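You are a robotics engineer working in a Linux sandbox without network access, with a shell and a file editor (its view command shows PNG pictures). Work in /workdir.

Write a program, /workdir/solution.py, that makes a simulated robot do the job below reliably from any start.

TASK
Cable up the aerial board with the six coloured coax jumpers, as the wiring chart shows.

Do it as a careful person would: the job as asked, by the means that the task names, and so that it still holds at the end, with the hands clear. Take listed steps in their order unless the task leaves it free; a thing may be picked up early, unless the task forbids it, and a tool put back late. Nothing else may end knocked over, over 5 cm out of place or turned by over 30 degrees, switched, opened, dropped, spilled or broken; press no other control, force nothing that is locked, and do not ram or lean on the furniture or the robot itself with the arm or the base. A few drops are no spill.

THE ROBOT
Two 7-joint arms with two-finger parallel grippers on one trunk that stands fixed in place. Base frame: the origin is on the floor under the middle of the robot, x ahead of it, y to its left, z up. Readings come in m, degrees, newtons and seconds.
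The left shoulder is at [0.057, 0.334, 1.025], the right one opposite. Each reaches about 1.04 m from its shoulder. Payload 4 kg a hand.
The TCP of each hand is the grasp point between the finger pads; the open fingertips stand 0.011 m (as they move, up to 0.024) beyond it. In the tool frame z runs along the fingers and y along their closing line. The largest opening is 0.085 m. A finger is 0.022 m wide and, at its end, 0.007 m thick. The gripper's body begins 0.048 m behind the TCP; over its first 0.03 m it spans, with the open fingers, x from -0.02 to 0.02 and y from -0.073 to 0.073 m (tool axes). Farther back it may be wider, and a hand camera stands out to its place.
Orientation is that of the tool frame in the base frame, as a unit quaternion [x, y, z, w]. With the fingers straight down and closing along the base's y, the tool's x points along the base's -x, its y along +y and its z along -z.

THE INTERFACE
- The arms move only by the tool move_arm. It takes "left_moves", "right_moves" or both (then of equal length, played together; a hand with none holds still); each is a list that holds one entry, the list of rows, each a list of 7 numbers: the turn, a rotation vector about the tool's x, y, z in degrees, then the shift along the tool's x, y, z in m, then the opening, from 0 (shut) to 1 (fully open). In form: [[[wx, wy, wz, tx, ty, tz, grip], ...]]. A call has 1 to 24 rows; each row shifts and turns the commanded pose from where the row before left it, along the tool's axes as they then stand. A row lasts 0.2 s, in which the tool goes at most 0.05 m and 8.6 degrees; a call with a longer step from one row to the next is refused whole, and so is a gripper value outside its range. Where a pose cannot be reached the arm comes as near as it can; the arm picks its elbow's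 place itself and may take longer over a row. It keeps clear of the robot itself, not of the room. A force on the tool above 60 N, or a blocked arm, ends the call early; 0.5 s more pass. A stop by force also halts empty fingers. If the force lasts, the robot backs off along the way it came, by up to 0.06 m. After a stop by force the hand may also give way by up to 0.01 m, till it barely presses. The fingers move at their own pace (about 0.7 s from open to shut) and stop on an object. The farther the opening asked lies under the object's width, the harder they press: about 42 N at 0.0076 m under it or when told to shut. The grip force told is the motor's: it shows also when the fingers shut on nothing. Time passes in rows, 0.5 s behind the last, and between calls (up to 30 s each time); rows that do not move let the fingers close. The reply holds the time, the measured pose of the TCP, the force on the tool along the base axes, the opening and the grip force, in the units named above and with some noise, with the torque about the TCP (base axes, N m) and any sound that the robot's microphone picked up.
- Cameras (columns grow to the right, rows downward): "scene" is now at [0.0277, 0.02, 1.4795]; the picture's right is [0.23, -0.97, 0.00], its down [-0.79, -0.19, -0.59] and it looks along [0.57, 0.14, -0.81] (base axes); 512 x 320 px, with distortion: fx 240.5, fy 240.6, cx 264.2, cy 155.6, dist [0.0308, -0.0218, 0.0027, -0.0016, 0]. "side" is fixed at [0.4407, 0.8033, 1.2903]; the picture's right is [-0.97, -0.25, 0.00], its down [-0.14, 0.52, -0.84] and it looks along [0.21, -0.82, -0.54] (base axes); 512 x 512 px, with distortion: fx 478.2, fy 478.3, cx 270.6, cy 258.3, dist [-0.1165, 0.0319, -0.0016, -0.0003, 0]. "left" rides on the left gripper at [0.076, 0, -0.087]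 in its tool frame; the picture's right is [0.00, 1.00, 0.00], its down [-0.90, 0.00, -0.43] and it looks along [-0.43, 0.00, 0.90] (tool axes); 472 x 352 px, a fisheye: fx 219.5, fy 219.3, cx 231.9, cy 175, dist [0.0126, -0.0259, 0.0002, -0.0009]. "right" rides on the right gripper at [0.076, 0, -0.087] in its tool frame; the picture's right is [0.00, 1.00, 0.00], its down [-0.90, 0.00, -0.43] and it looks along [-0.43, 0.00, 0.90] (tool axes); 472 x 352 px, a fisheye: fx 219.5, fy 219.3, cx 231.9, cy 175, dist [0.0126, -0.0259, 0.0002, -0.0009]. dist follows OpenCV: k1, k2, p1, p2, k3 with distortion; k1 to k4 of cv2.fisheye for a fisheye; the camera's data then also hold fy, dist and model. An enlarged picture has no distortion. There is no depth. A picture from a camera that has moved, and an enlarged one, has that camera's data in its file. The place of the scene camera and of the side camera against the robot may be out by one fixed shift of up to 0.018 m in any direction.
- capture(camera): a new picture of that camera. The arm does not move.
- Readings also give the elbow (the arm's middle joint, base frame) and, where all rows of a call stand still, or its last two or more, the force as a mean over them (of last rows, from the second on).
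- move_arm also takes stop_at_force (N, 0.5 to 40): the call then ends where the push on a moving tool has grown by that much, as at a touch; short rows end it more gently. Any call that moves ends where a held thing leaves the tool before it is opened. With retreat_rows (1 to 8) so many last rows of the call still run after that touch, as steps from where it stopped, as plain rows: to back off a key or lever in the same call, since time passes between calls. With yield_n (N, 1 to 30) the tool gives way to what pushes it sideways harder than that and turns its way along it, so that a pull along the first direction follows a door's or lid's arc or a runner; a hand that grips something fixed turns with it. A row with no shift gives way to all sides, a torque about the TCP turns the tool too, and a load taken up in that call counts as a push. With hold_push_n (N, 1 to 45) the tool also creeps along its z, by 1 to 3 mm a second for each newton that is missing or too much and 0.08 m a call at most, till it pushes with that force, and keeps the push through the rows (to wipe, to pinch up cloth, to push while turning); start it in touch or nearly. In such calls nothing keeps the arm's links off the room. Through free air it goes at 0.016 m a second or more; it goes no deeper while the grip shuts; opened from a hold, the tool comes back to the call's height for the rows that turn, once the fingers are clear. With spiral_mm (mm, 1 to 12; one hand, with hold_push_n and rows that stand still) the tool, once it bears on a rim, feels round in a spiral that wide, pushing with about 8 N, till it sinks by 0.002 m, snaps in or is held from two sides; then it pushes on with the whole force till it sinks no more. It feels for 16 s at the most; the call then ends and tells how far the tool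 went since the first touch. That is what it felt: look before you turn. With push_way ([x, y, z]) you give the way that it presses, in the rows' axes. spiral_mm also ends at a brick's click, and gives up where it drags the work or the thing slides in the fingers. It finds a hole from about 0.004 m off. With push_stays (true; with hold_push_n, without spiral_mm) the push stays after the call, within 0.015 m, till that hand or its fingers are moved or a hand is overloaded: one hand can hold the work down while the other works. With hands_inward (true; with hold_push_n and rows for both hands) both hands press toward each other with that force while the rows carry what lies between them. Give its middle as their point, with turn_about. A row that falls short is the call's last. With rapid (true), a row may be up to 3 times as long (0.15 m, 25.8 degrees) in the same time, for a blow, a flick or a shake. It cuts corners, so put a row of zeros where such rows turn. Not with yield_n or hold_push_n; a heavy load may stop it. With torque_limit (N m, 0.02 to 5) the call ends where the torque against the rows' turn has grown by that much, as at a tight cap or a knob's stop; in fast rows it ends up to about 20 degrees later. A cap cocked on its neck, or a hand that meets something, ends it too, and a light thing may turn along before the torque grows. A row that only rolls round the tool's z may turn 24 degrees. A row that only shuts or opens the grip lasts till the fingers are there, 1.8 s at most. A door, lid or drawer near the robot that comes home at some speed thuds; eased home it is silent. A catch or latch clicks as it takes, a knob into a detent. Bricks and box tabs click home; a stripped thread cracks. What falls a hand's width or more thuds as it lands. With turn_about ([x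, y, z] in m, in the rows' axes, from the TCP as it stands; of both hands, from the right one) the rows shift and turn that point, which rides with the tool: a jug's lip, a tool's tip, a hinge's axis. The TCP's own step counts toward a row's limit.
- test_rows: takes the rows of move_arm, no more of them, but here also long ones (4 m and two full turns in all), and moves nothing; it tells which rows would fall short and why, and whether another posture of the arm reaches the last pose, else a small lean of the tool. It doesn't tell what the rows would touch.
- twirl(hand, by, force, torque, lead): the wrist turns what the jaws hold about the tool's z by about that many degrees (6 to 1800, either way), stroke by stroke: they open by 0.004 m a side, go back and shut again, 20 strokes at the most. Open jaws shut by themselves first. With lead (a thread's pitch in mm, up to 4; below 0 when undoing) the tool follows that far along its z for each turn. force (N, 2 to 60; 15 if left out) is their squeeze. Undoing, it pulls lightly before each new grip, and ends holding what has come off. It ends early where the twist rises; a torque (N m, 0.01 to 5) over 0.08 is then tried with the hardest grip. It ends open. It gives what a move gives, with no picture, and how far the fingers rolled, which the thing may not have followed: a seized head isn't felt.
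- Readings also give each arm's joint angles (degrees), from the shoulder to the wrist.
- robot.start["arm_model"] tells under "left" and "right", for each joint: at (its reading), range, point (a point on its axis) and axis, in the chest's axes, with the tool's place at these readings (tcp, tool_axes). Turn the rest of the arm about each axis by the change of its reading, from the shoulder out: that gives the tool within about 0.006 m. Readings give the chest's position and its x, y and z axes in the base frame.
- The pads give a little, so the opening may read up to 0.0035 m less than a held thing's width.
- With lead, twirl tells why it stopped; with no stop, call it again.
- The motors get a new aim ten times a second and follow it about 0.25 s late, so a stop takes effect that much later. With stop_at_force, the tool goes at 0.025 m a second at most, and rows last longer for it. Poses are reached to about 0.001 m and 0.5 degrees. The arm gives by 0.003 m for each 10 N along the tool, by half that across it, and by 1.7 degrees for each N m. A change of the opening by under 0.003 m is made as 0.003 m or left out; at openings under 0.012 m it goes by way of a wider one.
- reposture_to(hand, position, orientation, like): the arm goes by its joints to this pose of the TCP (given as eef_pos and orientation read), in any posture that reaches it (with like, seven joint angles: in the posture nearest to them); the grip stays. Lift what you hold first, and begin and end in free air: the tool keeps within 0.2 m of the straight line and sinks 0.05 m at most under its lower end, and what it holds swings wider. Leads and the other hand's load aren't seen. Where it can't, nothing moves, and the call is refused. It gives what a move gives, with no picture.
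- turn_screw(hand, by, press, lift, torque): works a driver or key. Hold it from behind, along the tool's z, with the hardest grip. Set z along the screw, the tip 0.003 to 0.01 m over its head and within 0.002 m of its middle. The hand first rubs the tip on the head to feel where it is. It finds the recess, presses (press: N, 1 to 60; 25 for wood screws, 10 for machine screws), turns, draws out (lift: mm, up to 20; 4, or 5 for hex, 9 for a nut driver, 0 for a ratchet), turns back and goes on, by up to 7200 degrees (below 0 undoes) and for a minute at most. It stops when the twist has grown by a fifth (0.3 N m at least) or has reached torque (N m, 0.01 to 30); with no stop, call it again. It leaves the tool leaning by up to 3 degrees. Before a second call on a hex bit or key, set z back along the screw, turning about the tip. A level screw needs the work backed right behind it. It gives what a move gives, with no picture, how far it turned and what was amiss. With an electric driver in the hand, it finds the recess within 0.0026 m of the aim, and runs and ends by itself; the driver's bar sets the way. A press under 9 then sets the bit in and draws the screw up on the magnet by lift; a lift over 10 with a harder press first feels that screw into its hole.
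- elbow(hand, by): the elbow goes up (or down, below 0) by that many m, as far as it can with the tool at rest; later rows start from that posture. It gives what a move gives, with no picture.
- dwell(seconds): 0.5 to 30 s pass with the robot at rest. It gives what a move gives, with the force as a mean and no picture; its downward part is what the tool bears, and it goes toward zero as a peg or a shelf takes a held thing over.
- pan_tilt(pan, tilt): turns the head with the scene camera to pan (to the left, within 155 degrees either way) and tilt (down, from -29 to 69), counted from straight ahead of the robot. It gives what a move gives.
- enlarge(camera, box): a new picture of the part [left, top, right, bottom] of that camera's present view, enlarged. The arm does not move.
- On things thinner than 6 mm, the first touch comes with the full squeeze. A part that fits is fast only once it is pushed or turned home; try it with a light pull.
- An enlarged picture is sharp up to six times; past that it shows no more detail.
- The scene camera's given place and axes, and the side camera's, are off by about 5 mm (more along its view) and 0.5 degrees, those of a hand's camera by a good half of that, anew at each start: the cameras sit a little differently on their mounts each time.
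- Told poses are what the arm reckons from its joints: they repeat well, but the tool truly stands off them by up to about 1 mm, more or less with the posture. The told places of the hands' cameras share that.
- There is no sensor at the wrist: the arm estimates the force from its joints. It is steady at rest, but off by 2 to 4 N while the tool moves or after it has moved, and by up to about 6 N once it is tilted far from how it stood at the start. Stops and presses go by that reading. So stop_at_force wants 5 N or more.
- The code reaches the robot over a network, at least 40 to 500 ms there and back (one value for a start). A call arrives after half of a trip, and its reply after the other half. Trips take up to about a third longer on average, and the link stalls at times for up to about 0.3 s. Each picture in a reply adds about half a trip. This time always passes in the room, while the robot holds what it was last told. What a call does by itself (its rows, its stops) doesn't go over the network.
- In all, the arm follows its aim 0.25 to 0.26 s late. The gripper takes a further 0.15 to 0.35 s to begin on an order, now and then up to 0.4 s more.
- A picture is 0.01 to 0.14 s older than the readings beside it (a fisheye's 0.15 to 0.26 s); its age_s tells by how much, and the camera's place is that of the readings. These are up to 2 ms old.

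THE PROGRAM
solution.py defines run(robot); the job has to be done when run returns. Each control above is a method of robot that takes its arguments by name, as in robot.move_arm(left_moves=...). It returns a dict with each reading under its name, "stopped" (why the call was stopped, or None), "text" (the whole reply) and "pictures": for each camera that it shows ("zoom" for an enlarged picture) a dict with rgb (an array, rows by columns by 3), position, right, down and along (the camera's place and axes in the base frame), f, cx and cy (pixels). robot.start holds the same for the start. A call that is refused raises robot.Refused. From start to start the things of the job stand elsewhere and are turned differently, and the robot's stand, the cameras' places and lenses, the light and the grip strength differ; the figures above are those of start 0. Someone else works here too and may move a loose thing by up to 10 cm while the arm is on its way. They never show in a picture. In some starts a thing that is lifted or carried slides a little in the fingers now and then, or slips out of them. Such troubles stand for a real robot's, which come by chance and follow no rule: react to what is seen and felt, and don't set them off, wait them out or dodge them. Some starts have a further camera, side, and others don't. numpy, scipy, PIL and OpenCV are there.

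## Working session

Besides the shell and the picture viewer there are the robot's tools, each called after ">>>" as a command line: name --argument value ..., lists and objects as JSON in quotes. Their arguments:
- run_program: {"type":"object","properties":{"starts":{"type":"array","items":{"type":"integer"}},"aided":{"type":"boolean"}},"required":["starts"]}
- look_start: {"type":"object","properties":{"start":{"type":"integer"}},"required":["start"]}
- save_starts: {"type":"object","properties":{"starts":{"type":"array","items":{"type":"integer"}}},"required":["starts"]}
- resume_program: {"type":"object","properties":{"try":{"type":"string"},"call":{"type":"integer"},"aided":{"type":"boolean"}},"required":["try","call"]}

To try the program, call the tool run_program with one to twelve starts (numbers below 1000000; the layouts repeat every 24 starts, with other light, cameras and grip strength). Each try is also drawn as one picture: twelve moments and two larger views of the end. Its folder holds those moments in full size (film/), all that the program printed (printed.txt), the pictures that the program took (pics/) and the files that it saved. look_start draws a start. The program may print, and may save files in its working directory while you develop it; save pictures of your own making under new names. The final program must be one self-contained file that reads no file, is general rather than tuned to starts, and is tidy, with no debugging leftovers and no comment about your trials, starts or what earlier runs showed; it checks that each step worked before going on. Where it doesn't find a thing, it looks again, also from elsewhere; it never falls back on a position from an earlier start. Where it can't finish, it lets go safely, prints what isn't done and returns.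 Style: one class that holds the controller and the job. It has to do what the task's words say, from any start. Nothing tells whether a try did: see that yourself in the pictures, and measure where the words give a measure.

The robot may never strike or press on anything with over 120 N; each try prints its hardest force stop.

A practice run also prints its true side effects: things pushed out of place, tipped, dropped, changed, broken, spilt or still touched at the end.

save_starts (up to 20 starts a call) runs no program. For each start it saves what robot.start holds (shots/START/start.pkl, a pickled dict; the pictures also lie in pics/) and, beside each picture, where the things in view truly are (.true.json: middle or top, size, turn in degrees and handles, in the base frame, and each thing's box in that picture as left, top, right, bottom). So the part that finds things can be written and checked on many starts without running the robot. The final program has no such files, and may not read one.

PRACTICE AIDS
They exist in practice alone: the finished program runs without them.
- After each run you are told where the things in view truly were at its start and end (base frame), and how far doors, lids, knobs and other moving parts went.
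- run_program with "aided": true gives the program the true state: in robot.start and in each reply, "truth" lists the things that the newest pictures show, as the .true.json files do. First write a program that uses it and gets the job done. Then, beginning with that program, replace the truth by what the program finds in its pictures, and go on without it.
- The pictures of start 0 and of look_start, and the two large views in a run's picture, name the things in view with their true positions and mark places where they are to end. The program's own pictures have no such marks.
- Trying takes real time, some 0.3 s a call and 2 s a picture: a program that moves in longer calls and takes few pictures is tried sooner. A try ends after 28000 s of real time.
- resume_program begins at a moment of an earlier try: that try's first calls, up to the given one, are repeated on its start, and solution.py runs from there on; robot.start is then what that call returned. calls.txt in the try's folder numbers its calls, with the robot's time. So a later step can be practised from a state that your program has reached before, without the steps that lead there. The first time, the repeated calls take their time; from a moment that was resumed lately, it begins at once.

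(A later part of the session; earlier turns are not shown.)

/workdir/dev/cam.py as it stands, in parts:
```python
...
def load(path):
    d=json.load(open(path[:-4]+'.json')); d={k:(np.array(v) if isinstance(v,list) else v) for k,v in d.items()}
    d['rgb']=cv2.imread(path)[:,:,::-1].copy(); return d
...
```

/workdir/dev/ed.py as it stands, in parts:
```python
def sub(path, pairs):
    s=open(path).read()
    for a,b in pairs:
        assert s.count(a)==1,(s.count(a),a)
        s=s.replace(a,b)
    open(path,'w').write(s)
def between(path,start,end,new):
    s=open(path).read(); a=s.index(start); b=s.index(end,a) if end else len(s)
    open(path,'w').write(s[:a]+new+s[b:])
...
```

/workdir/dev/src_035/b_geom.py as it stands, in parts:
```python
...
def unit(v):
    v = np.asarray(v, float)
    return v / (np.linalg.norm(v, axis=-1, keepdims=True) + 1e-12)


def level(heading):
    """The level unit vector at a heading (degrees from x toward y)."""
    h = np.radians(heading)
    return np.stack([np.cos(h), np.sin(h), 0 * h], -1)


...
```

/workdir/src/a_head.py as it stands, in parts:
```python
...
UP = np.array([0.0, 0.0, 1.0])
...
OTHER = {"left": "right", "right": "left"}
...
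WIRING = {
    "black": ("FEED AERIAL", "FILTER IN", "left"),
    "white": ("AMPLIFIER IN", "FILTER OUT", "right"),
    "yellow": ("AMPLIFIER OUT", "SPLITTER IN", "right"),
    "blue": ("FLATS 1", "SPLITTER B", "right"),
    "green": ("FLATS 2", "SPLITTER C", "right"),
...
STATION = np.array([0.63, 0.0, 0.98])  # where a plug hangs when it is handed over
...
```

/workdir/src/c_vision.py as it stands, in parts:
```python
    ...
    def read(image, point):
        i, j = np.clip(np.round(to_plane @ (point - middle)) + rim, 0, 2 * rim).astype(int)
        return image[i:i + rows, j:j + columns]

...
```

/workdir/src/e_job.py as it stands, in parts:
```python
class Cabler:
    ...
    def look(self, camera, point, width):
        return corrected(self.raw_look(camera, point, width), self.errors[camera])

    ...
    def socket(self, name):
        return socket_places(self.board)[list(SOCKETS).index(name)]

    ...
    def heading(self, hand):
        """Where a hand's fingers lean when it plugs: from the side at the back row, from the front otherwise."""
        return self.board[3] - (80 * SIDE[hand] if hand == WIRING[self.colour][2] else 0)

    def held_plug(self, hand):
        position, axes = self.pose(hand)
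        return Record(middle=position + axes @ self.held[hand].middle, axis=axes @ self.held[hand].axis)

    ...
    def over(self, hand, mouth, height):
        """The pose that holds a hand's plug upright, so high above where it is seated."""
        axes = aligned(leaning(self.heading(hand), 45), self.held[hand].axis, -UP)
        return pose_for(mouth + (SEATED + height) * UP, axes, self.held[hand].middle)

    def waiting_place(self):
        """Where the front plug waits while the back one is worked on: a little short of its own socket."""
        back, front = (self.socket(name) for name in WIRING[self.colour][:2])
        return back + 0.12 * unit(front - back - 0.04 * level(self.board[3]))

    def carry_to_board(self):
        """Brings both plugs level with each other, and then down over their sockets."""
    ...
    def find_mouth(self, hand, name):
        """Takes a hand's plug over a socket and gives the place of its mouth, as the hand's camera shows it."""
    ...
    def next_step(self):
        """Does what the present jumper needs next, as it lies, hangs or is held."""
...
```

```bash
cd /workdir; ls runs | tail -12; ls runs/049*/ | head -30; ls runs/049*/pics | head -30; cat dev/wrap.py; ls dev
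```

```text
047_start49
047_start50
047_start51
047_start52
047_start54
047_start56
047_start58
047_start59
047_start63
047_start71
048_start63
049_start63
calls.txt
film
film.png
log.txt
pics
printed.txt
q_0385_l.jpg
q_0388_l.jpg
q_0391_l.jpg
q_0394_l.jpg
q_0397_l.jpg
q_0400_l.jpg
r_0386_s.jpg
r_0389_s.jpg
r_0392_s.jpg
r_0395_s.jpg
r_0398_s.jpg
r_0401_s.jpg
solution.py
v_0385.pkl
v_0386.pkl
v_0388.pkl
v_0389.pkl
v_0391.pkl
v_0392.pkl
v_0394.pkl
v_0395.pkl
v_0397.pkl
v_0398.pkl
v_0400.pkl
425_zoom.json
425_zoom.png
426_zoom.json
426_zoom.png
428_zoom.json
428_zoom.png
429_zoom.json
429_zoom.png
431_zoom.json
431_zoom.png
432_zoom.json
432_zoom.png
434_zoom.json
434_zoom.png
435_zoom.json
435_zoom.png
437_zoom.json
437_zoom.png
438_zoom.json
438_zoom.png
441_zoom.json
441_zoom.png
442_zoom.json
442_zoom.png


# ======================================================== dev wrapper
import pickle, os, glob, traceback, time
np.set_printoptions(precision=4,suppress=True,linewidth=200)
class Proxy:
    def __init__(s,r): s._r=r; s.n=0; s.start=r.start; s.Refused=r.Refused; s.truth=r.start.get('truth'); s.clock=r.start.get('clock',0)
    def __getattr__(s,k):
        f=getattr(s._r,k)
        def g(**kw):
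            try: rep=f(**kw)
            except s.Refused as e:
                vlog('   reposture refused',k,str(e)[:200],np.round(kw.get('position',0),3),np.round(kw.get('like',0))); raise
            s.n+=1
            if rep.get('truth') is not None: s.truth=rep['truth']
            s.clock=rep.get('clock',s.clock)
            if k in('move_arm','reposture_to','dwell'):
                extra=rep['text'].split('head pan, tilt')[-1].split('\n',1)[1:] 
                head=rep['text'].split('clock')[0].strip()
                if (extra and extra[0].strip()) or rep['stopped']: log('  !',k,rep['stopped'],'|',head[:200],'|',extra)
                if k=='reposture_to': vlog('   reposture',kw['hand'],np.round(kw['position'],3),np.round(kw.get('like',0)),np.round(rep[kw['hand']+'_joint angles']))
                if k=='move_arm':
                    for h in SIDE:
                        if h+'_moves' in kw: vlog('   move',h,len(kw[h+'_moves'][0]),rep[h+'_eef_pos'],np.round(rep[h+'_joint angles']),rep[h+'_force'],rep[h+'_finger_gap'])
            return rep
        return g
P=None; C=None; LOG=open('log.txt','w'); NV=[0]
def vlog(*a): print('%d %.0f'%(P.n,P.clock),*a,file=LOG,flush=True)
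def log(*a): vlog(*a)
import builtins
class Enough(Exception): pass
NT=[0]; MAXT=7
def say(*a): vlog(*a); builtins.print(*a)
def print(*a,**k):
    if k or 'Not done' in a[0]: return builtins.print(*a,**k)
    say('TROUBLE call',P.n,*a); NT[0]+=1
    try:
        v=C.raw_look('scene',np.array([0.68,0.03,0.9]),0.9); cv2.imwrite('t_%04d.jpg'%P.n,v.rgb[:,:,::-1]); log('  truth',true_plugs())
    except Exception: pass
    if NT[0]>=MAXT: raise Enough()
def dump(name,obj): pickle.dump(obj,open(name,'wb'))
def true_plugs(): return [(np.array(t['centre']),t.get('tilt')) for t in (P.truth or []) if t['name']==f'{C.colour} coax plug']
def versus(m,hand=None):
    T=true_plugs()
    if not T: return ''
    c,t=min(T,key=lambda x:np.linalg.norm(x[0]-m))
    if hand: return 'terr %s tilt %s'%(np.round(C.pose(hand)[1].T@(m-c)*1000,1),t)
    return 'err %s tilt %s'%(np.round((m-c)*1000,1),t)
def overlay(view,plug,tag,held=False):
    im=view.rgb[:,:,::-1].copy()
    if plug is not None:
        Q,N=plug_outline(plug.middle[None],plug.axis[None],view.position,held)
        for u in project(view,Q[0]): cv2.circle(im,(int(u[0]*16),int(u[1]*16)),16,(255,0,255),-1,cv2.LINE_AA,4)
    cv2.imwrite('o_%04d_%s_%s.jpg'%(P.n,C.colour,tag),im)
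def wrap(name,before=None,after=None):
    f=getattr(Cabler,name)
    def g(self,*a,**k):
        if before: before(self,*a,**k)
        r=f(self,*a,**k)
        if after: after(self,r,*a,**k)
        return r
    setattr(Cabler,name,g)
def keep_view(s,r,camera,point,width):
    s_last[0]=r; dump('v_%04d.pkl'%P.n,dict(view=vars(r),camera=camera,point=point,colour=s.colour,truth=true_plugs(),pose={h:s.pose(h) for h in SIDE},held={h:s.held[h] and vars(s.held[h]) for h in SIDE}))
s_last=[None]
def state(s):
    dump('s_%04d.pkl'%P.n,({k:v for k,v in vars(s).items() if k!='robot'},P.n)); log('== step',s.colour,{h:v and v.firm for h,v in s.held.items()},len(s.seated))
wrap('look',after=keep_view)
wrap('next_step',before=state)
for nm in ('pick_up','take_hanging','hand_over','carry_to_board','plug_in','unplug','inspect','let_go'):
    if hasattr(Cabler,nm): wrap(nm,before=lambda s,*a,nm=nm,**k: log(nm,*a))
wrap('adjust',after=lambda s,r,*a: log('board',s.board,{k:np.round(v*1000,1) for k,v in s.errors.items()}))
wrap('survey',after=lambda s,r,*a: log('fixtures',[(b.middle,round(heading_of(b.axes[:,0])),b.half) for b in s.tray]))
_mt=match_top
def match_top(view,top,board):
    r=_mt(view,top,board); log('  top %.2f'%r[0],np.round(r[1]-board,3)); return r
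wrap('plan_take',after=lambda s,r,*a: vlog('   plan_take %.1f'%r.cost,*(('lean %.0f'%angle(r.pose[1][:,2],-UP),'head %.0f'%heading_of(r.pose[1][:,2]),'yaw %.0f'%(heading_of(r.pose[1][:,1])-90)) if hasattr(r,'pose') else ())))
def a_lying(s,r,view,*a):
    for p in distinct(r): log('  lying',p.middle,round(heading_of(p.axis)),round(p.score,2),versus(p.middle))
    if view.rgb.shape[0]>400: overlay(view,distinct(r)[0] if r else None,'lying')
wrap('lying_plugs',after=a_lying)
wrap('plan_grasp',after=lambda s,g,*a,**k: log('  grasp',g.hand,round(g.cost,1),g.pose[0],'z',g.pose[1][:,2],'y',g.pose[1][:,1],'x',g.pose[1][:,0],'D %.3f'%stretch(g.hand,*g.pose),'open %.0f %.0f'%(g.opening*1000,g.width*1000)))
wrap('take',after=lambda s,r,hand,*a: log('  took',hand,s.now[hand+'_finger_gap'],np.round(s.held[hand].middle*1000,1)))
_fh=find_hanging
def find_hanging(views,*a):
    t=time.process_time(); p=_fh(views,*a)
    for k,v in enumerate(views): overlay(v,p,'hang%d'%k)
    log('  hanging',p.middle,p.axis,round(angle(p.axis,-UP)),np.round(p.scores,2),versus(p.middle),'%.1fs'%(time.process_time()-t)); return p
_fp=follow_plug
def follow_plug(view,colour,plug):
    p=_fp(view,colour,plug); log('  follow',np.round((p.middle-plug.middle)*1000,1),'%.2f'%p.score,versus(p.middle,view.camera)); return p
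def a_hang(s,p,*a):
    if p is None: log('  hanging None',true_plugs())
wrap('hanging_plug',after=a_hang)
_fit=fit_plug; LASTFIT=[None]
def fit_plug(*a,**k):
    LASTFIT[0]=_fit(*a,**k); return LASTFIT[0]
def a_grip(s,r,hand):
    p=s.held_plug(hand); h=s.held[hand]; overlay(s_last[0],p,'held',True)
    log('  held',hand,np.round(h.middle*1000,1),'ang %.1f'%(np.degrees(np.arctan2(h.axis[0],h.axis[2]))),h.firm,'score %.2f'%LASTFIT[0].score,'tilt %.0f'%angle(p.axis,-UP),versus(p.middle,hand))
wrap('check_grip',after=a_grip)
MOUTH=[None]
def b_press(s,hand,mouth):
    MOUTH[0]=mouth; log('  probe',hand,'mouth',np.round((mouth-min(socket_places(s.board),key=lambda p:np.linalg.norm(p-mouth)))[:2]*1000,1),s.now[hand+'_force'])
def a_nudge(s,r,hand,way):
    if MOUTH[0] is None: return
    d=s.held_plug(hand).middle-MOUTH[0]-SEATED*UP; a=level(s.heading(hand))
    log('   nudge',np.round(way*1000,1),'h %.1f'%(d[2]*1000),s.now[hand+'_force'],'off %.1f %.1f'%(d@a*1000,d@np.cross(UP,a)*1000),s.now.get('heard') or '')
def a_press(s,r,*a): MOUTH[0]=None; log('  pressed',r)
wrap('press',before=b_press,after=a_press); wrap('nudge',after=a_nudge)
def a_survey(s,r,*a):
    v=s.look('scene',np.array([0.98,s.board[1],0.87]),0.75); os.rename('v_%04d.pkl'%P.n,'chart.pkl')
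wrap('survey',after=a_survey)
def a_plug(s,r,hand,name):
    v=s.look('scene',s.socket(name)*[0,0,1]+[*socket_places(s.board).mean(0)[:2],0.04],0.45); cv2.imwrite('p_%04d.jpg'%P.n,v.rgb[:,:,::-1])
    log('  seated',name,hand,'BA',s.socket(name),'true',min(true_plugs(),key=lambda t:np.linalg.norm(t[0]-s.socket(name)),default=None))
wrap('plug_in',after=a_plug)
def run(robot):
    global P,C
    P=Proxy(robot)
    if 'arm_model' in robot.start and robot.start['clock']==0: C=Cabler(P)
    else:
        d,n=pickle.load(open(RESUME,'rb')); C=Cabler.__new__(Cabler); vars(C).update(d); C.robot=P; P.n=n
        if 'clock' in robot.start: C.now=robot.start
        Cabler.survey=lambda *a: None
    try: HOOK(C) if HOOK else C.run()
    except Enough: pass
    except Exception: say(traceback.format_exc()[-900:])
    say('end: calls',P.n,'clock',P.clock,'seated',len(C.seated))
L
ba.py
ba0.pkl
base.py
build.sh
cam.py
ed.py
h1.py
h2.py
h3.py
hk_film.py
hk_kink.py
hook1.py
kin.py
lib.py
mont.py
src_027
src_030
src_033
src_035
t1.py
t2.py
t3.py
t4.py
t5.py
t6.py
t7.py
t8.py
t_blue.py
t_fit.py
t_hang.py
t_held.py
t_held2.py
t_kin.py
t_ly.py
t_moved.py
t_probe.py
t_prof.py
t_push.py
t_scene.py
t_seat.py
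t_survey2.py
t_survey3.py
t_survey4.py
t_tilt.py
t_twist.py
t_yaw.py
var1.py
wrap.py
```

```bash
cd /workdir; grep -n "blue" runs/047_start63/log.txt | head -5; dev/L 047_start63 290 400 200
```

```text
400:310 522 == step blue {'left': None, 'right': None} 6
422:331 565 == step blue {'left': False, 'right': None} 6
442:347 598 == step blue {'left': False, 'right': True} 6
452:352 607 == step blue {'left': None, 'right': True} 6
468:364 622 == step blue {'left': True, 'right': True} 6
291 490   pressed (True, True)
295 500   seated AMPLIFIER OUT right BA [0.7001 0.0151 0.7914] true (array([0.7  , 0.017, 0.803]), 0)
295 500 == step yellow {'left': True, 'right': None} 5
295 500 plug_in left SPLITTER IN
299 503   held left [ 4.6 -0.7 20.5] ang 47.8 True score 0.52 tilt 1 terr [-0.9 -2.  -1.4] tilt 1
306 511   pressed (True, True)
310 522   seated SPLITTER IN left BA [0.6212 0.0115 0.7914] true (array([0.621, 0.013, 0.803]), 1)
310 522 == step blue {'left': None, 'right': None} 6
310 522 pick_up
315 532   top 0.84 [0. 0. 0. 0.]
321 532   grasp left 2.1 [0.853  0.0639 0.767 ] z [ 0.345  -0.4759 -0.809 ] y [ 0.8096  0.5869 -0.    ] x [-0.4748  0.655  -0.5878] D 0.697 open 22 14
325 553   grasp left 2.1 [0.8526 0.0635 0.767 ] z [ 0.3444 -0.4763 -0.809 ] y [ 0.8104  0.5859 -0.    ] x [-0.474   0.6556 -0.5878] D 0.697 open 22 14
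329 560   took left 0.014 [ 6.3 -0.  17.9]
331 565 == step blue {'left': False, 'right': None} 6
331 565 take_hanging right
340 587   hanging [ 0.612  -0.0448  1.0135] [ 0.5011 -0.1643 -0.8497] 32 [0.6  0.45] err [ 0.  -1.8  1.5] tilt 32 1.7s
343 591   hanging [ 0.6119 -0.0447  1.0137] [ 0.4996 -0.167  -0.85  ] 32 [0.55 0.44] err [-0.1 -1.7  1.7] tilt 32 1.3s
345 595   follow [ 0.3 -0.1  0. ] 0.56 terr [ 0.2 -1.  -2.2] tilt 32
346 598   took right 0.014 [ 5.  0. 20.]
347 598   held right [ 3.3  0.2 19.9] ang 49.1 True score 0.55 tilt 20 terr [ 0.1 -0.4 -1.5] tilt 21
347 598 == step blue {'left': False, 'right': True} 6
347 598 hand_over left
352 607 == step blue {'left': None, 'right': True} 6
352 607 take_hanging left
357 612   hanging [ 0.6787 -0.0383  0.9701] [ 0.1504  0.6479 -0.7468] 42 [0.47 0.43] err [-0.3 -2.3  2.1] tilt 42 1.7s
360 617   hanging [ 0.6787 -0.0387  0.9702] [ 0.1544  0.6481 -0.7457] 42 [0.5  0.45] err [-0.3 -2.7  2.2] tilt 42 1.0s
362 620   follow [-0.  -0.1  0.2] 0.51 terr [-2.7 -1.2 -2.1] tilt 42
363 622   took left 0.0135 [ 4.5  0.  20.1]
364 622   held left [ 6.2  0.2 18.7] ang 49.1 True score 0.38 tilt 31 terr [-1.4 -0.9 -3.5] tilt 30
364 622 == step blue {'left': True, 'right': True} 6
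364 622 carry_to_board
367 629 plug_in right FLATS 1
371 632   held right [ 3.9  0.2 19.6] ang 49.0 True score 0.38 tilt 0 terr [ 0.4 -0.8 -2.9] tilt 2
378 640   pressed (True, True)
381 647   ! move_arm stopped in row 2 (right hand): the force on the tool changed by as much as was asked; the commanded pose now lies on the row's line, as far along as the tool got |  | ["stopped in
384 654   seated FLATS 1 right BA [ 0.7015 -0.0529  0.7914] true (array([ 0.702, -0.053,  0.805]), 7)
384 654 == step blue {'left': True, 'right': None} 7
384 654 plug_in left SPLITTER B
388 658   held left [ 4.8 -0.4 19.9] ang 49.5 True score 0.42 tilt 1 terr [-0.7 -2.4 -1.5] tilt 4
395 666   pressed (True, True)
399 676   seated SPLITTER B left BA [ 0.6232 -0.0885  0.7914] true (array([ 0.624, -0.087,  0.803]), 3)
399 676 == step green {'left': None, 'right': None} 8
399 676 pick_up
```

```bash
cd /workdir; ls runs/047_start63/v_03[3-8]*; cat dev/mont.py; cat dev/hk_film.py; cat dev/build.sh
```

```text
runs/047_start63/v_0339.pkl
runs/047_start63/v_0340.pkl
runs/047_start63/v_0342.pkl
runs/047_start63/v_0343.pkl
runs/047_start63/v_0345.pkl
runs/047_start63/v_0347.pkl
runs/047_start63/v_0356.pkl
runs/047_start63/v_0357.pkl
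runs/047_start63/v_0359.pkl
runs/047_start63/v_0360.pkl
runs/047_start63/v_0362.pkl
runs/047_start63/v_0364.pkl
runs/047_start63/v_0369.pkl
runs/047_start63/v_0371.pkl
runs/047_start63/v_0384.pkl
runs/047_start63/v_0386.pkl
runs/047_start63/v_0388.pkl
import sys,cv2,numpy as np
out=sys.argv[1]; cols=int(sys.argv[2]); S=int(sys.argv[3]); fs=sys.argv[4:]
ims=[]
for f in fs:
    im=cv2.imread(f); k=S/max(im.shape[:2]); im=cv2.resize(im,None,fx=k,fy=k,interpolation=cv2.INTER_CUBIC if k>1 else cv2.INTER_AREA)
    cv2.putText(im,f.split('/')[-1][:-4],(4,16),0,0.5,(0,0,255),1); ims.append(im)
H=max(i.shape[0] for i in ims); W=max(i.shape[1] for i in ims)
ims=[cv2.copyMakeBorder(i,0,H-i.shape[0],0,W-i.shape[1],0) for i in ims]
while len(ims)%cols: ims.append(np.zeros_like(ims[0]))
cv2.imwrite(out,np.vstack([np.hstack(ims[r:r+cols]) for r in range(0,len(ims),cols)]))
def HOOK(C):
    self=C; giver=min([h for h in SIDE if not C.held[h].firm],key=lambda h:C.held_plug(h).middle[2]); keeper=OTHER[giver]
    N=[0]
    def shot():
        r=P.enlarge(camera='side',box=BOX); cv2.imwrite('x_%02d_s.jpg'%N[0],r['pictures']['zoom']['rgb'][:,:,::-1])
        v=C.look('scene',np.array([0.62,-0.03,1.1]),0.5); cv2.imwrite('y_%02d_c.jpg'%N[0],v.rgb[:,:,::-1]); N[0]+=1
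    mv=C.move
    def move(goals,*a,**k):
        if len(goals)==2:
            half={h:((C.pose(h)[0]+g[0])/2,Rotation.from_rotvec(Rotation.from_matrix(g[1]@C.pose(h)[1].T).as_rotvec()/2).as_matrix()@C.pose(h)[1]) for h,g in goals.items()}
            mv(half,*a,**k); shot()
        mv(goals,*a,**k); shot()
    C.move=move; shot(); C.hand_over(giver)
BOX=[130,10,330,210]
#!/bin/bash
# usage: build.sh [final | resume-state-file]
cd /workdir
cat src/[a-e]_*.py > solution.py
if [ "$1" != final ]; then
  cat dev/wrap.py >> solution.py
  echo "RESUME='/workdir/$1'; HOOK=None" >> solution.py
  [ -n "$2" ] && cat "$2" >> solution.py
fi
python -m py_compile solution.py && wc -l solution.py
```

```bash
cd /workdir; mkdir -p /tmp/v; python - <<'E'
import pickle,cv2
for n in (339,340,342,343,345,347,356,357,359,360,362,364,369,371,386,388):
    d=pickle.load(open('runs/047_start63/v_%04d.pkl'%n,'rb'))
    cv2.imwrite('/tmp/v/%d_%s.jpg'%(n,d['camera']),d['view']['rgb'][:,:,::-1])
E
python dev/mont.py /tmp/m.png 4 380 $(ls /tmp/v/3*.jpg | head -16)
```

```text
(no output)
```

View /tmp/m.png

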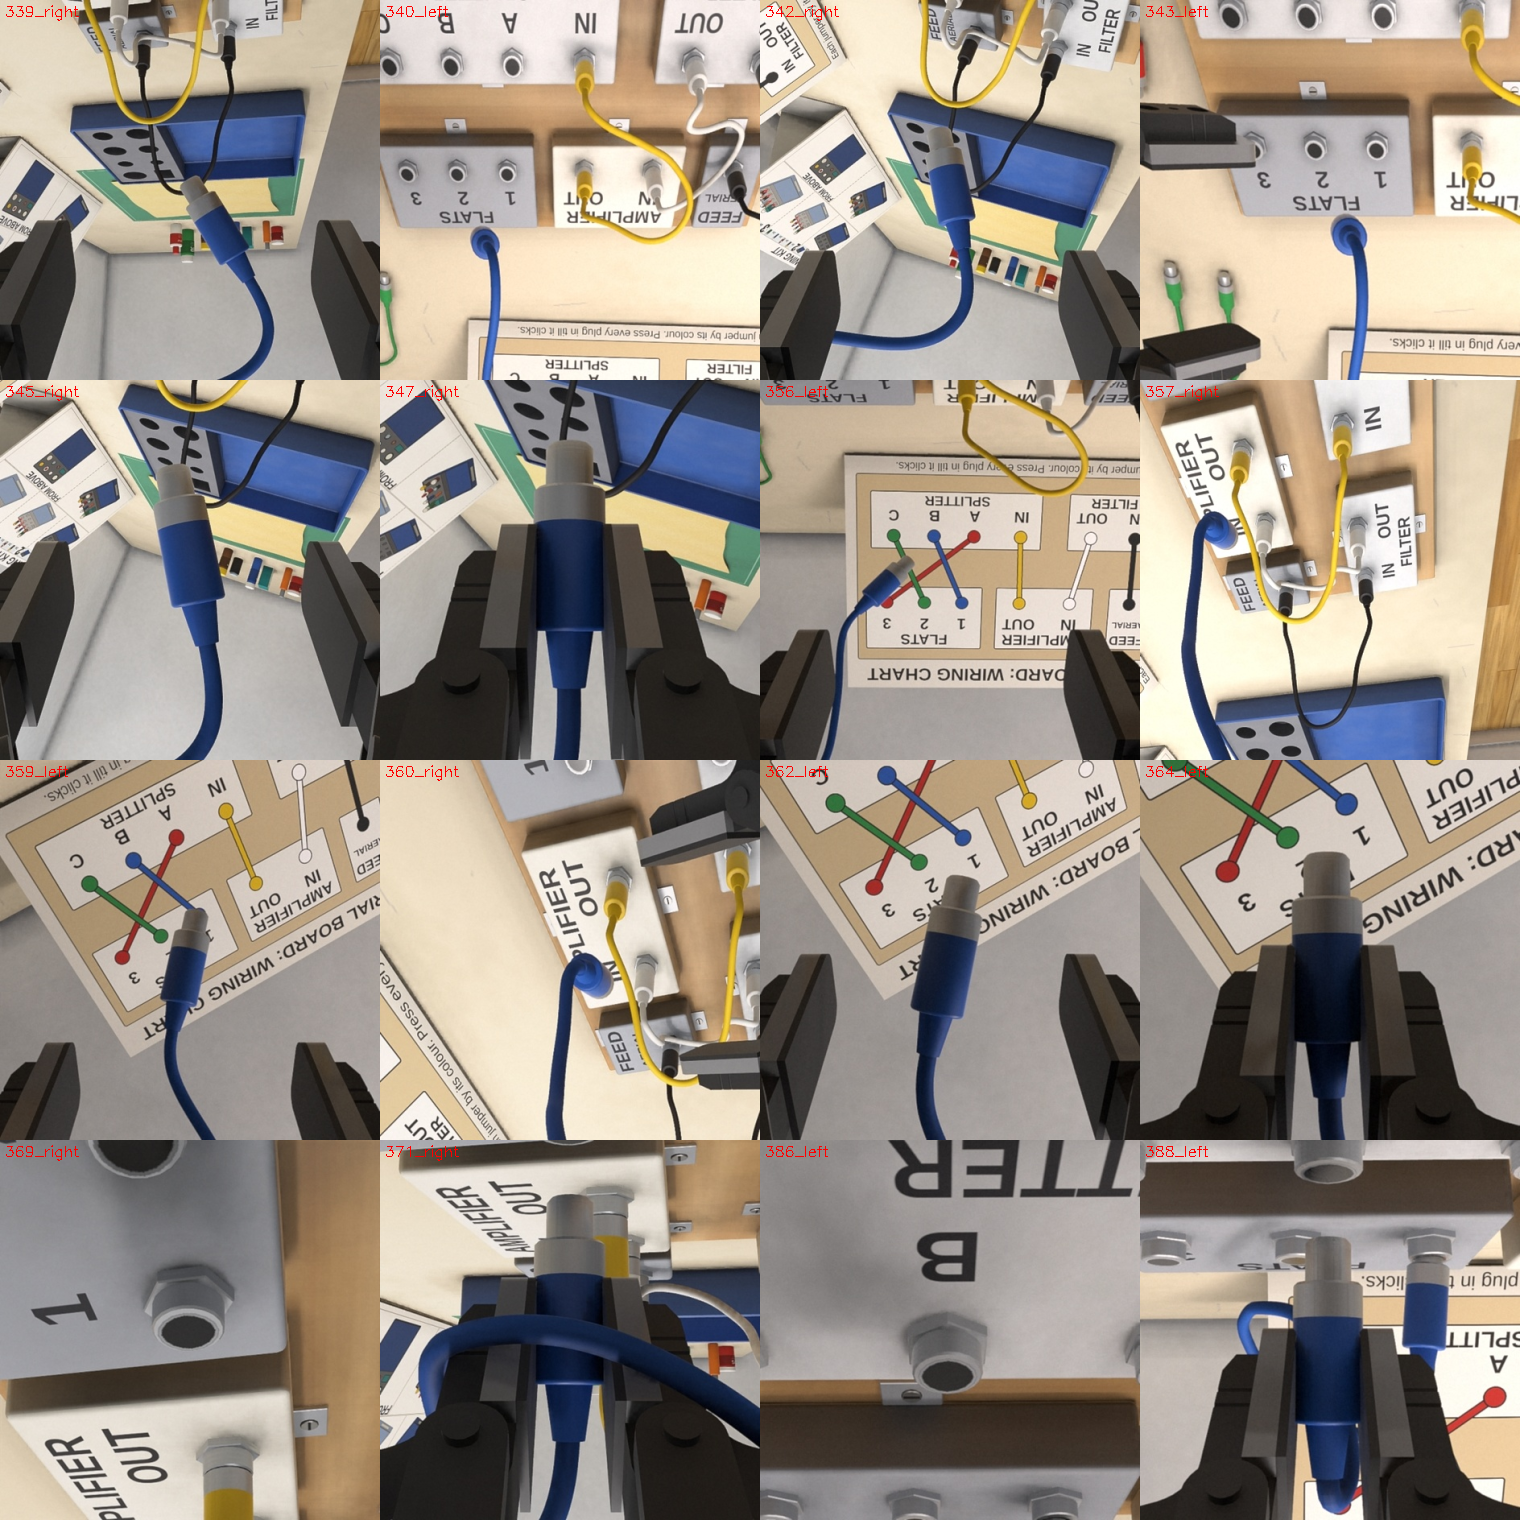

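```bash
cd /workdir; cp -r src dev/src_047; python - <<'E'
exec(open('/workdir/dev/ed.py').read())
between(J,'    def carry_to_board(self):','    def find_mouth(','''    def carry_to_board(self):
        """Brings both plugs level with each other, and then down over their sockets.

        If the front plug is the lower one, it goes round the other hand's fingertips, lest the cable loop round them.
        """
        back, _, back_hand = WIRING[self.colour]
        front_hand = OTHER[back_hand]
        places = {back_hand: self.socket(back), front_hand: self.waiting_place()}
        rise = self.held_plug(back_hand).middle[2] - self.held_plug(front_hand).middle[2]
        ahead = level(self.heading(back_hand))
        detour = [0.11 * ahead - 0.1 * UP, 0.12 * unit(ahead - level(self.heading(front_hand)))] if rise > 0 else []
        for gap in detour + [places[front_hand] - places[back_hand]] if abs(rise) > 0.07 else []:
            self.move({back_hand: self.over(back_hand, STATION - gap / 2, 0.04),
                       front_hand: self.over(front_hand, STATION + gap / 2, 0.04)}, 0.01, speed=0.1)
        for heights in ((0.18, 0.2), (0.06, 0.1)):
            self.move({hand: self.over(hand, place, height) for (hand, place), height in zip(places.items(), heights)},
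                      0.006, speed=0.11, rest=2)

''')
E
cat dev/ed.py; cat > dev/hk_carry.py <<'E'
def HOOK(C):
    N=[0]
    def shot():
        v=C.look('scene',(C.held_plug('left').middle+C.held_plug('right').middle)/2+0.03*UP,0.4); cv2.imwrite('y_%02d_c.jpg'%N[0],v.rgb[:,:,::-1])
        v=C.look('right',C.held_plug('right').middle,0.16); cv2.imwrite('z_%02d_r.jpg'%N[0],v.rgb[:,:,::-1]); N[0]+=1
    mv=C.move
    def move(goals,*a,**k):
        mv(goals,*a,**k)
        if len(goals)==2: shot()
    C.move=move; shot(); C.next_step(); C.next_step()
E
dev/build.sh runs/047_start63/s_0364.pkl dev/hk_carry.py
```

```text
def sub(path, pairs):
    s=open(path).read()
    for a,b in pairs:
        assert s.count(a)==1,(s.count(a),a)
        s=s.replace(a,b)
    open(path,'w').write(s)
def between(path,start,end,new):
    s=open(path).read(); a=s.index(start); b=s.index(end,a) if end else len(s)
    open(path,'w').write(s[:a]+new+s[b:])
A,B,V,D,J=['/workdir/src/'+n for n in ('a_head.py','b_geom.py','c_vision.py','d_arm.py','e_job.py')]
W='/workdir/dev/wrap.py'
1578 solution.py
```

>>> resume_program --try "047_start63" --call 364 --aided true

```text
start 63: the program ran to its end; ended at 623 s after 2 calls; force stops 0; side effects: blue jumper a is still touched; blue jumper b is still touched; picture: runs/050_start63/film.png
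truly, at the start (base frame, m): black coax jumper middle [0.603, 0.249, 0.743]; black coax plug middle [0.688, 0.276, 0.747], turned -64.0 degrees; black coax plug middle [0.69, 0.228, 0.747], turned 90.0 degrees; white coax jumper middle [0.873, -0.021, 0.743]; white coax plug middle [0.858, -0.11, 0.747], turned -34.0 degrees; white coax plug middle [0.815, -0.088, 0.747], turned 155.0 degrees; yellow coax jumper middle [0.845, 0.277, 0.743]; yellow coax plug middle [0.756, 0.273, 0.747], turned -106.0 degrees; yellow coax plug middle [0.767, 0.32, 0.747], turned -105.0 degrees; red coax jumper middle [0.58, -0.217, 0.743]; red coax plug middle [0.669, -0.22, 0.747], turned -106.0 degrees; red coax plug middle [0.655, -0.265, 0.747], turned -106.0 degrees; blue coax jumper middle [0.833, -0.017, 0.744]; blue coax plug middle [0.819, 0.033, 0.747], turned -142.0 degrees; blue coax plug middle [0.856, 0.063, 0.747], turned -137.0 degrees; green coax jumper middle [0.943, -0.251, 0.743]
truly, at the end (base frame, m): black coax jumper middle [0.661, 0.169, 0.882]; black coax plug middle [0.697, 0.149, 0.803], turned 136.0 degrees; black coax plug middle [0.618, 0.147, 0.803], turned 138.0 degrees; white coax jumper middle [0.667, 0.111, 0.822]; white coax plug middle [0.699, 0.077, 0.803], turned -156.0 degrees; white coax plug middle [0.62, 0.095, 0.803], turned -139.0 degrees; yellow coax jumper middle [0.662, 0.046, 0.871]; yellow coax plug middle [0.621, 0.013, 0.803], turned -147.0 degrees; yellow coax plug middle [0.7, 0.017, 0.803], turned -115.0 degrees; red coax jumper middle [0.58, -0.217, 0.743]; red coax plug middle [0.669, -0.22, 0.747], turned -106.0 degrees; red coax plug middle [0.655, -0.265, 0.747], turned -106.0 degrees; blue coax jumper middle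 [0.656, -0.061, 1.106]; blue coax plug middle [0.62, -0.067, 1.156], turned 73.0 degrees; blue coax plug middle [0.679, -0.036, 0.968], turned 165.0 degrees; green coax jumper middle [0.943, -0.251, 0.743]
Traceback (most recent call last):
  File "solution.py", line 1564, in run
    try: HOOK(C) if HOOK else C.run()
         ~~~~^^^
  File "solution.py", line 1578, in HOOK
    C.move=move; shot(); C.next_step(); C.next_step()
                         ~~~~~~~~~~~^^
  File "solution.py", line 1496, in g
    if before: before(self,*a,**k)
               ~~~~~~^^^^^^^^^^^^^
  File "solution.py", line 1505, in state
    dump('s_%04d.pkl'%P.n,({k:v for k,v in vars(s).items() if k!='robot'},P.n)); log('== step',s.colour,{h:v and v.firm for h,v in s.held.items()},len(s.seated))
    ~~~~^^^^^^^^^^^^^^^^^^^^^^^^^^^^^^^^^^^^^^^^^^^^^^^^^^^^^^^^^^^^^^^^^^^^^^^
  File "solution.py", line 1479, in dump
    def dump(name,obj): pickle.dump(obj,open(name,'wb'))
                        ~~~~~~~~~~~^^^^^^^^^^^^^^^^^^^^^
AttributeError: Can't get local object 'HOOK.<locals>.move'

end: calls 366 clock 622.5 seated 6
```

```bash
cd /workdir; python - <<'E'
exec(open('/workdir/dev/ed.py').read())
sub(W,[("if k!='robot'}","if k!='robot' and not callable(v)}")])
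E
dev/build.sh runs/047_start63/s_0364.pkl dev/hk_carry.py
```

```text
1578 solution.py
```

>>> resume_program --try "047_start63" --call 364 --aided true

```text
start 63: the program ran to its end; ended at 676 s after 47 calls; force stops 0; side effects: none; picture: runs/051_start63/film.png
truly, at the start (base frame, m): black coax jumper middle [0.603, 0.249, 0.743]; black coax plug middle [0.688, 0.276, 0.747], turned -64.0 degrees; black coax plug middle [0.69, 0.228, 0.747], turned 90.0 degrees; white coax jumper middle [0.873, -0.021, 0.743]; white coax plug middle [0.858, -0.11, 0.747], turned -34.0 degrees; white coax plug middle [0.815, -0.088, 0.747], turned 155.0 degrees; yellow coax jumper middle [0.845, 0.277, 0.743]; yellow coax plug middle [0.756, 0.273, 0.747], turned -106.0 degrees; yellow coax plug middle [0.767, 0.32, 0.747], turned -105.0 degrees; red coax jumper middle [0.58, -0.217, 0.743]; red coax plug middle [0.669, -0.22, 0.747], turned -106.0 degrees; red coax plug middle [0.655, -0.265, 0.747], turned -106.0 degrees; blue coax jumper middle [0.833, -0.017, 0.744]; blue coax plug middle [0.819, 0.033, 0.747], turned -142.0 degrees; blue coax plug middle [0.856, 0.063, 0.747], turned -137.0 degrees; green coax jumper middle [0.943, -0.251, 0.743]
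truly, at the end (base frame, m): black coax jumper middle [0.661, 0.169, 0.882]; black coax plug middle [0.697, 0.149, 0.803], turned 136.0 degrees; black coax plug middle [0.618, 0.147, 0.803], turned 138.0 degrees; white coax jumper middle [0.667, 0.111, 0.822]; white coax plug middle [0.699, 0.077, 0.803], turned -156.0 degrees; white coax plug middle [0.62, 0.095, 0.803], turned -139.0 degrees; yellow coax jumper middle [0.662, 0.046, 0.871]; yellow coax plug middle [0.621, 0.013, 0.803], turned -147.0 degrees; yellow coax plug middle [0.7, 0.017, 0.803], turned -115.0 degrees; red coax jumper middle [0.58, -0.217, 0.743]; red coax plug middle [0.669, -0.22, 0.747], turned -106.0 degrees; red coax plug middle [0.655, -0.265, 0.747], turned -106.0 degrees; blue coax jumper middle [0.694, -0.046, 0.818]; blue coax plug middle [0.702, -0.051, 0.803], turned 74.0 degrees; blue coax plug middle [0.624, -0.087, 0.803], turned 166.0 degrees; green coax jumper middle [0.943, -0.251, 0.743]
end: calls 411 clock 675.4 seated 8
```

```bash
cd /workdir; dev/L 051_start63 360 420 160; python dev/mont.py /tmp/m.png 6 280 runs/051_start63/y_*.jpg runs/051_start63/z_*.jpg runs/051_start63/p_*.jpg
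```

```text
366 622 == step blue {'left': True, 'right': True} 6
366 622 carry_to_board
381 633 plug_in right FLATS 1
385 636   held right [ 3.3  0.2 20.3] ang 49.5 True score 0.47 tilt 1 terr [-0.4 -0.3 -2.3] tilt 2
392 644   pressed (True, True)
396 654   seated FLATS 1 right BA [ 0.7015 -0.0529  0.7914] true (array([ 0.702, -0.051,  0.803]), 1)
396 654 == step blue {'left': True, 'right': None} 7
396 654 plug_in left SPLITTER B
400 657   held left [ 5.  -0.3 20. ] ang 49.1 True score 0.45 tilt 1 terr [-0.9 -2.3 -1.4] tilt 4
407 666   pressed (True, True)
411 675   seated SPLITTER B left BA [ 0.6232 -0.0885  0.7914] true (array([ 0.624, -0.087,  0.803]), 4)
411 675 end: calls 411 clock 675.4 seated 8
```

View /tmp/m.png

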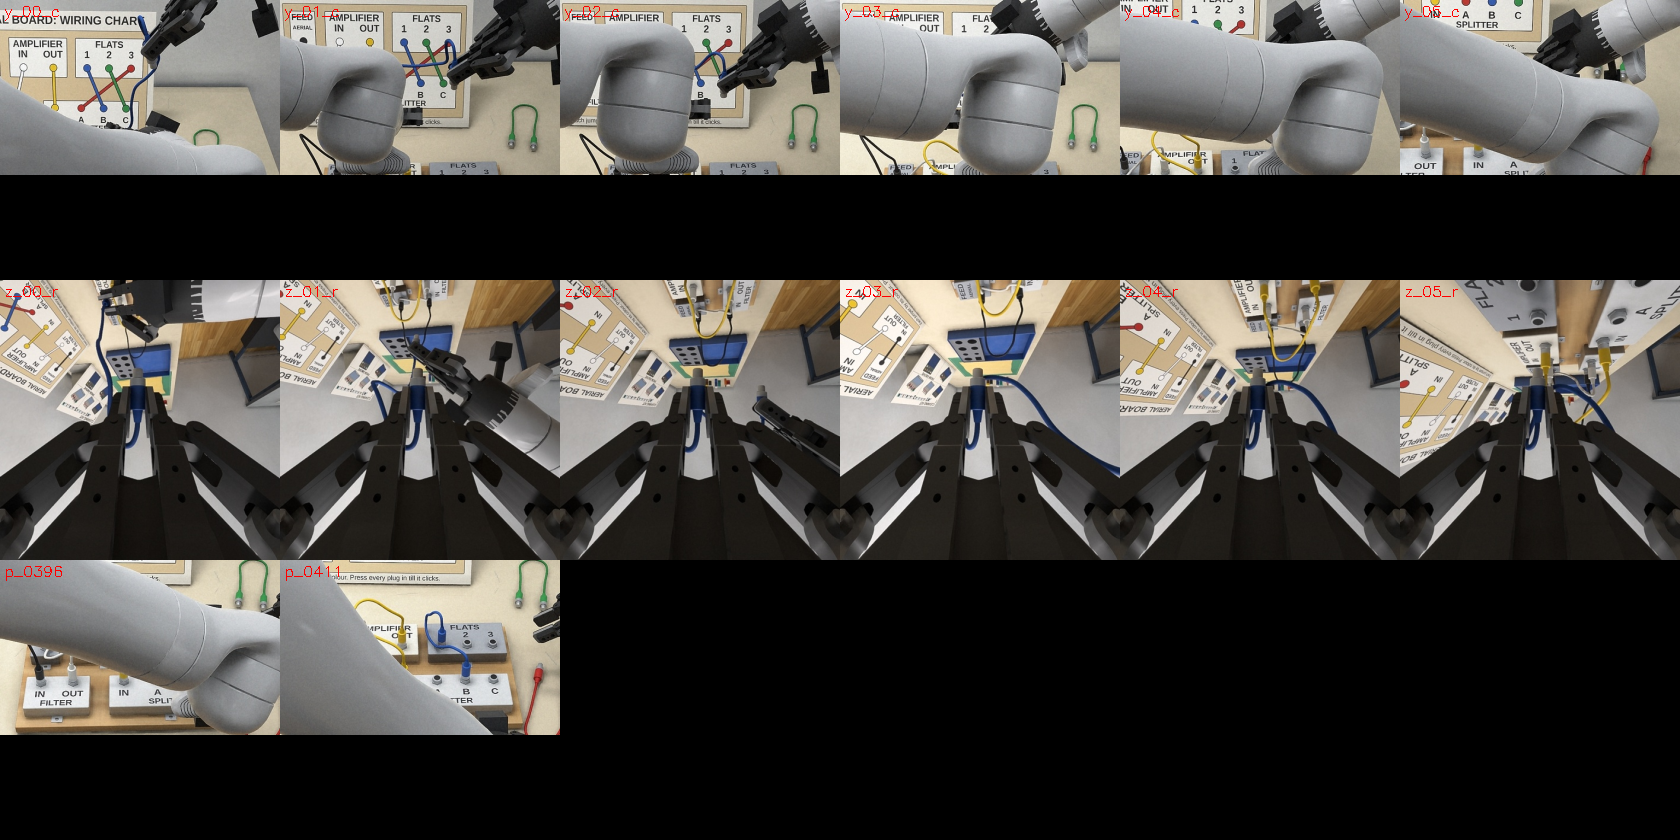

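```bash
cd /workdir; grep -h "" /dev/null; for f in runs/0[3-4]*/log.txt; do n=$(grep -c "TROUBLE\|  ! " $f); [ $n -gt 0 ] && { echo "== $f"; grep "TROUBLE\|  ! " $f | cut -c1-170 | head -4; }; done 2>/dev/null | tail -120
```

```text
120 207   ! move_arm None |  | ['heard: snap']
189 324   ! move_arm None |  | ['heard: snap']
204 346   ! move_arm None |  | ['heard: snap']
== runs/042_start26/log.txt
107 190   ! move_arm None |  | ['heard: snap']
121 213   ! move_arm None |  | ['heard: snap']
195 341   ! move_arm None |  | ['heard: snap']
208 363   ! move_arm None |  | ['heard: snap']
== runs/042_start29/log.txt
107 213   ! move_arm None |  | ['heard: snap']
122 239   ! move_arm None |  | ['heard: snap']
191 376   ! move_arm None |  | ['heard: snap']
206 400   ! move_arm None |  | ['heard: snap']
== runs/042_start31/log.txt
105 185   ! move_arm None |  | ['heard: snap']
118 205   ! move_arm None |  | ['heard: snap']
144 256 TROUBLE call 144 white jumper: the right arm cannot reach its goal
147 258 TROUBLE call 147 white jumper: the right arm cannot reach its goal
== runs/042_start32/log.txt
107 182   ! move_arm None |  | ['heard: snap']
122 205   ! move_arm None |  | ['heard: snap']
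194 327   ! move_arm None |  | ['heard: snap']
209 349   ! move_arm None |  | ['heard: snap']
== runs/042_start33/log.txt
107 178   ! move_arm None |  | ['heard: snap']
120 197   ! move_arm None |  | ['heard: snap']
204 328   ! move_arm None |  | ['heard: snap']
219 349   ! move_arm None |  | ['heard: snap']
== runs/043_start34/log.txt
117 221   ! move_arm None |  | ['heard: snap']
132 245   ! move_arm None |  | ['heard: snap']
219 400   ! move_arm None |  | ['heard: snap']
234 424   ! move_arm None |  | ['heard: snap']
== runs/043_start35/log.txt
113 204   ! move_arm None |  | ['heard: snap']
127 225   ! move_arm None |  | ['heard: snap']
213 376   ! move_arm None |  | ['heard: snap']
226 397   ! move_arm None |  | ['heard: snap']
== runs/043_start39/log.txt
107 173   ! move_arm None |  | ['heard: snap']
122 194   ! move_arm None |  | ['heard: snap']
207 330   ! move_arm None |  | ['heard: snap']
222 350   ! move_arm None |  | ['heard: snap']
== runs/043_start40/log.txt
105 207   ! move_arm None |  | ['heard: snap']
120 232   ! move_arm None |  | ['heard: snap']
190 372   ! move_arm None |  | ['heard: snap']
204 396   ! move_arm None |  | ['heard: snap']
== runs/043_start44/log.txt
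106 182   ! move_arm None |  | ['heard: snap']
119 201   ! move_arm None |  | ['heard: snap']
207 342   ! move_arm None |  | ['heard: snap']
221 364   ! move_arm None |  | ['heard: snap']
== runs/043_start45/log.txt
107 183   ! move_arm None |  | ['heard: snap']
122 204   ! move_arm None |  | ['heard: snap']
193 325   ! move_arm None |  | ['heard: snap']
213 351   ! move_arm None |  | ['heard: snap']
== runs/043_start46/log.txt
107 187   ! move_arm None |  | ['heard: snap']
122 208   ! move_arm None |  | ['heard: snap']
189 326   ! move_arm None |  | ['heard: snap']
204 348   ! move_arm None |  | ['heard: snap']
== runs/043_start47/log.txt
105 171   ! move_arm None |  | ['heard: snap']
120 192   ! move_arm None |  | ['heard: snap']
192 308   ! move_arm None |  | ['heard: snap']
207 329   ! move_arm None |  | ['heard: snap']
== runs/047_start49/log.txt
106 194   ! move_arm None |  | ['heard: snap']
121 218   ! move_arm None |  | ['heard: snap']
191 348   ! move_arm None |  | ['heard: snap']
206 372   ! move_arm None |  | ['heard: snap']
== runs/047_start50/log.txt
107 176   ! move_arm None |  | ['heard: snap']
127 201   ! move_arm None |  | ['heard: snap']
197 316   ! move_arm None |  | ['heard: snap']
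212 338   ! move_arm None |  | ['heard: snap']
== runs/047_start51/log.txt
105 215   ! move_arm None |  | ['heard: snap']
120 241   ! move_arm None |  | ['heard: snap']
207 410   ! move_arm None |  | ['heard: snap']
222 436   ! move_arm None |  | ['heard: snap']
== runs/047_start52/log.txt
132 218   ! move_arm None |  | ['heard: snap']
147 241   ! move_arm None |  | ['heard: snap']
234 394   ! move_arm None |  | ['heard: snap']
247 415   ! move_arm None |  | ['heard: snap']
== runs/047_start54/log.txt
107 202   ! move_arm None |  | ['heard: snap']
122 226   ! move_arm None |  | ['heard: snap']
208 383   ! move_arm None |  | ['heard: snap']
223 407   ! move_arm None |  | ['heard: snap']
== runs/047_start56/log.txt
107 182   ! move_arm None |  | ['heard: snap']
127 209   ! move_arm None |  | ['heard: snap']
195 324   ! move_arm None |  | ['heard: snap']
210 344   ! move_arm None |  | ['heard: snap']
== runs/047_start58/log.txt
107 181   ! move_arm None |  | ['heard: snap']
122 202   ! move_arm None |  | ['heard: snap']
208 340   ! move_arm None |  | ['heard: snap']
221 360   ! move_arm None |  | ['heard: snap']
== runs/047_start59/log.txt
105 192   ! move_arm None |  | ['heard: snap']
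120 216   ! move_arm None |  | ['heard: snap']
207 364   ! move_arm None |  | ['heard: snap']
222 386   ! move_arm None |  | ['heard: snap']
== runs/047_start63/log.txt
105 177   ! move_arm None |  | ['heard: snap']
120 198   ! move_arm None |  | ['heard: snap']
204 338   ! move_arm None |  | ['heard: snap']
218 358   ! move_arm None |  | ['heard: snap']
== runs/047_start71/log.txt
107 211   ! move_arm None |  | ['heard: snap']
122 238   ! move_arm None |  | ['heard: snap']
203 396   ! move_arm None |  | ['heard: snap']
218 422   ! move_arm None |  | ['heard: snap']
== runs/048_start63/log.txt
413 742   ! move_arm None |  | ['heard: pop']
```

```bash
cd /workdir; for f in runs/0{2,3,4}*/log.txt; do grep "TROUBLE\|  ! " $f | grep -v "heard: snap'\]$" | grep -v "changed by as much" | cut -c1-190 | head -3 | sed "s|^|$(echo $f | cut -d/ -f2) |"; done 2>/dev/null | grep -i "left the\|held\|thud\|slip\|slid" | head -30
```

```text
020_start4 53 97   ! move_arm stopped in row 3 (right hand): the held thing left the tool; the commanded pose is now the measured one |  | ['stopped in row 3 (right hand): the held thing left the tool;
020_start4 53 97 TROUBLE call 53 white jumper: move_arm was stopped: stopped in row 3 (right hand): the held thing left the tool; the commanded pose is now the measured one
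020_start4 74 126   ! move_arm stopped in row 4 (right hand): the held thing left the tool; the commanded pose is now the measured one |  | ['stopped in row 4 (right hand): the held thing left the tool
030_start11 543 779   ! move_arm stopped in row 9 (right hand): the held thing left the tool; the commanded pose is now the measured one |  | ['heard: thud\nstopped in row 9 (right hand): the held thing
035_start16 393 672   ! move_arm stopped in row 2 (left hand): the held thing left the tool; the commanded pose is now the measured one |  | ['stopped in row 2 (left hand): the held thing left the tool;
035_start16 393 672 TROUBLE call 393 blue jumper: move_arm was stopped: stopped in row 2 (left hand): the held thing left the tool; the commanded pose is now the measured one
042_start33 260 416   ! move_arm stopped in row 5 (left hand): the held thing left the tool; the commanded pose is now the measured one |  | ['stopped in row 5 (left hand): the held thing left the tool;
042_start33 260 416 TROUBLE call 260 yellow jumper: move_arm was stopped: stopped in row 5 (left hand): the held thing left the tool; the commanded pose is now the measured one
047_start54 418 762   ! move_arm stopped in row 6 (right hand): the held thing left the tool; the commanded pose is now the measured one |  | ['stopped in row 6 (right hand): the held thing left the too
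047_start54 418 762 TROUBLE call 418 green jumper: move_arm was stopped: stopped in row 6 (right hand): the held thing left the tool; the commanded pose is now the measured one
```

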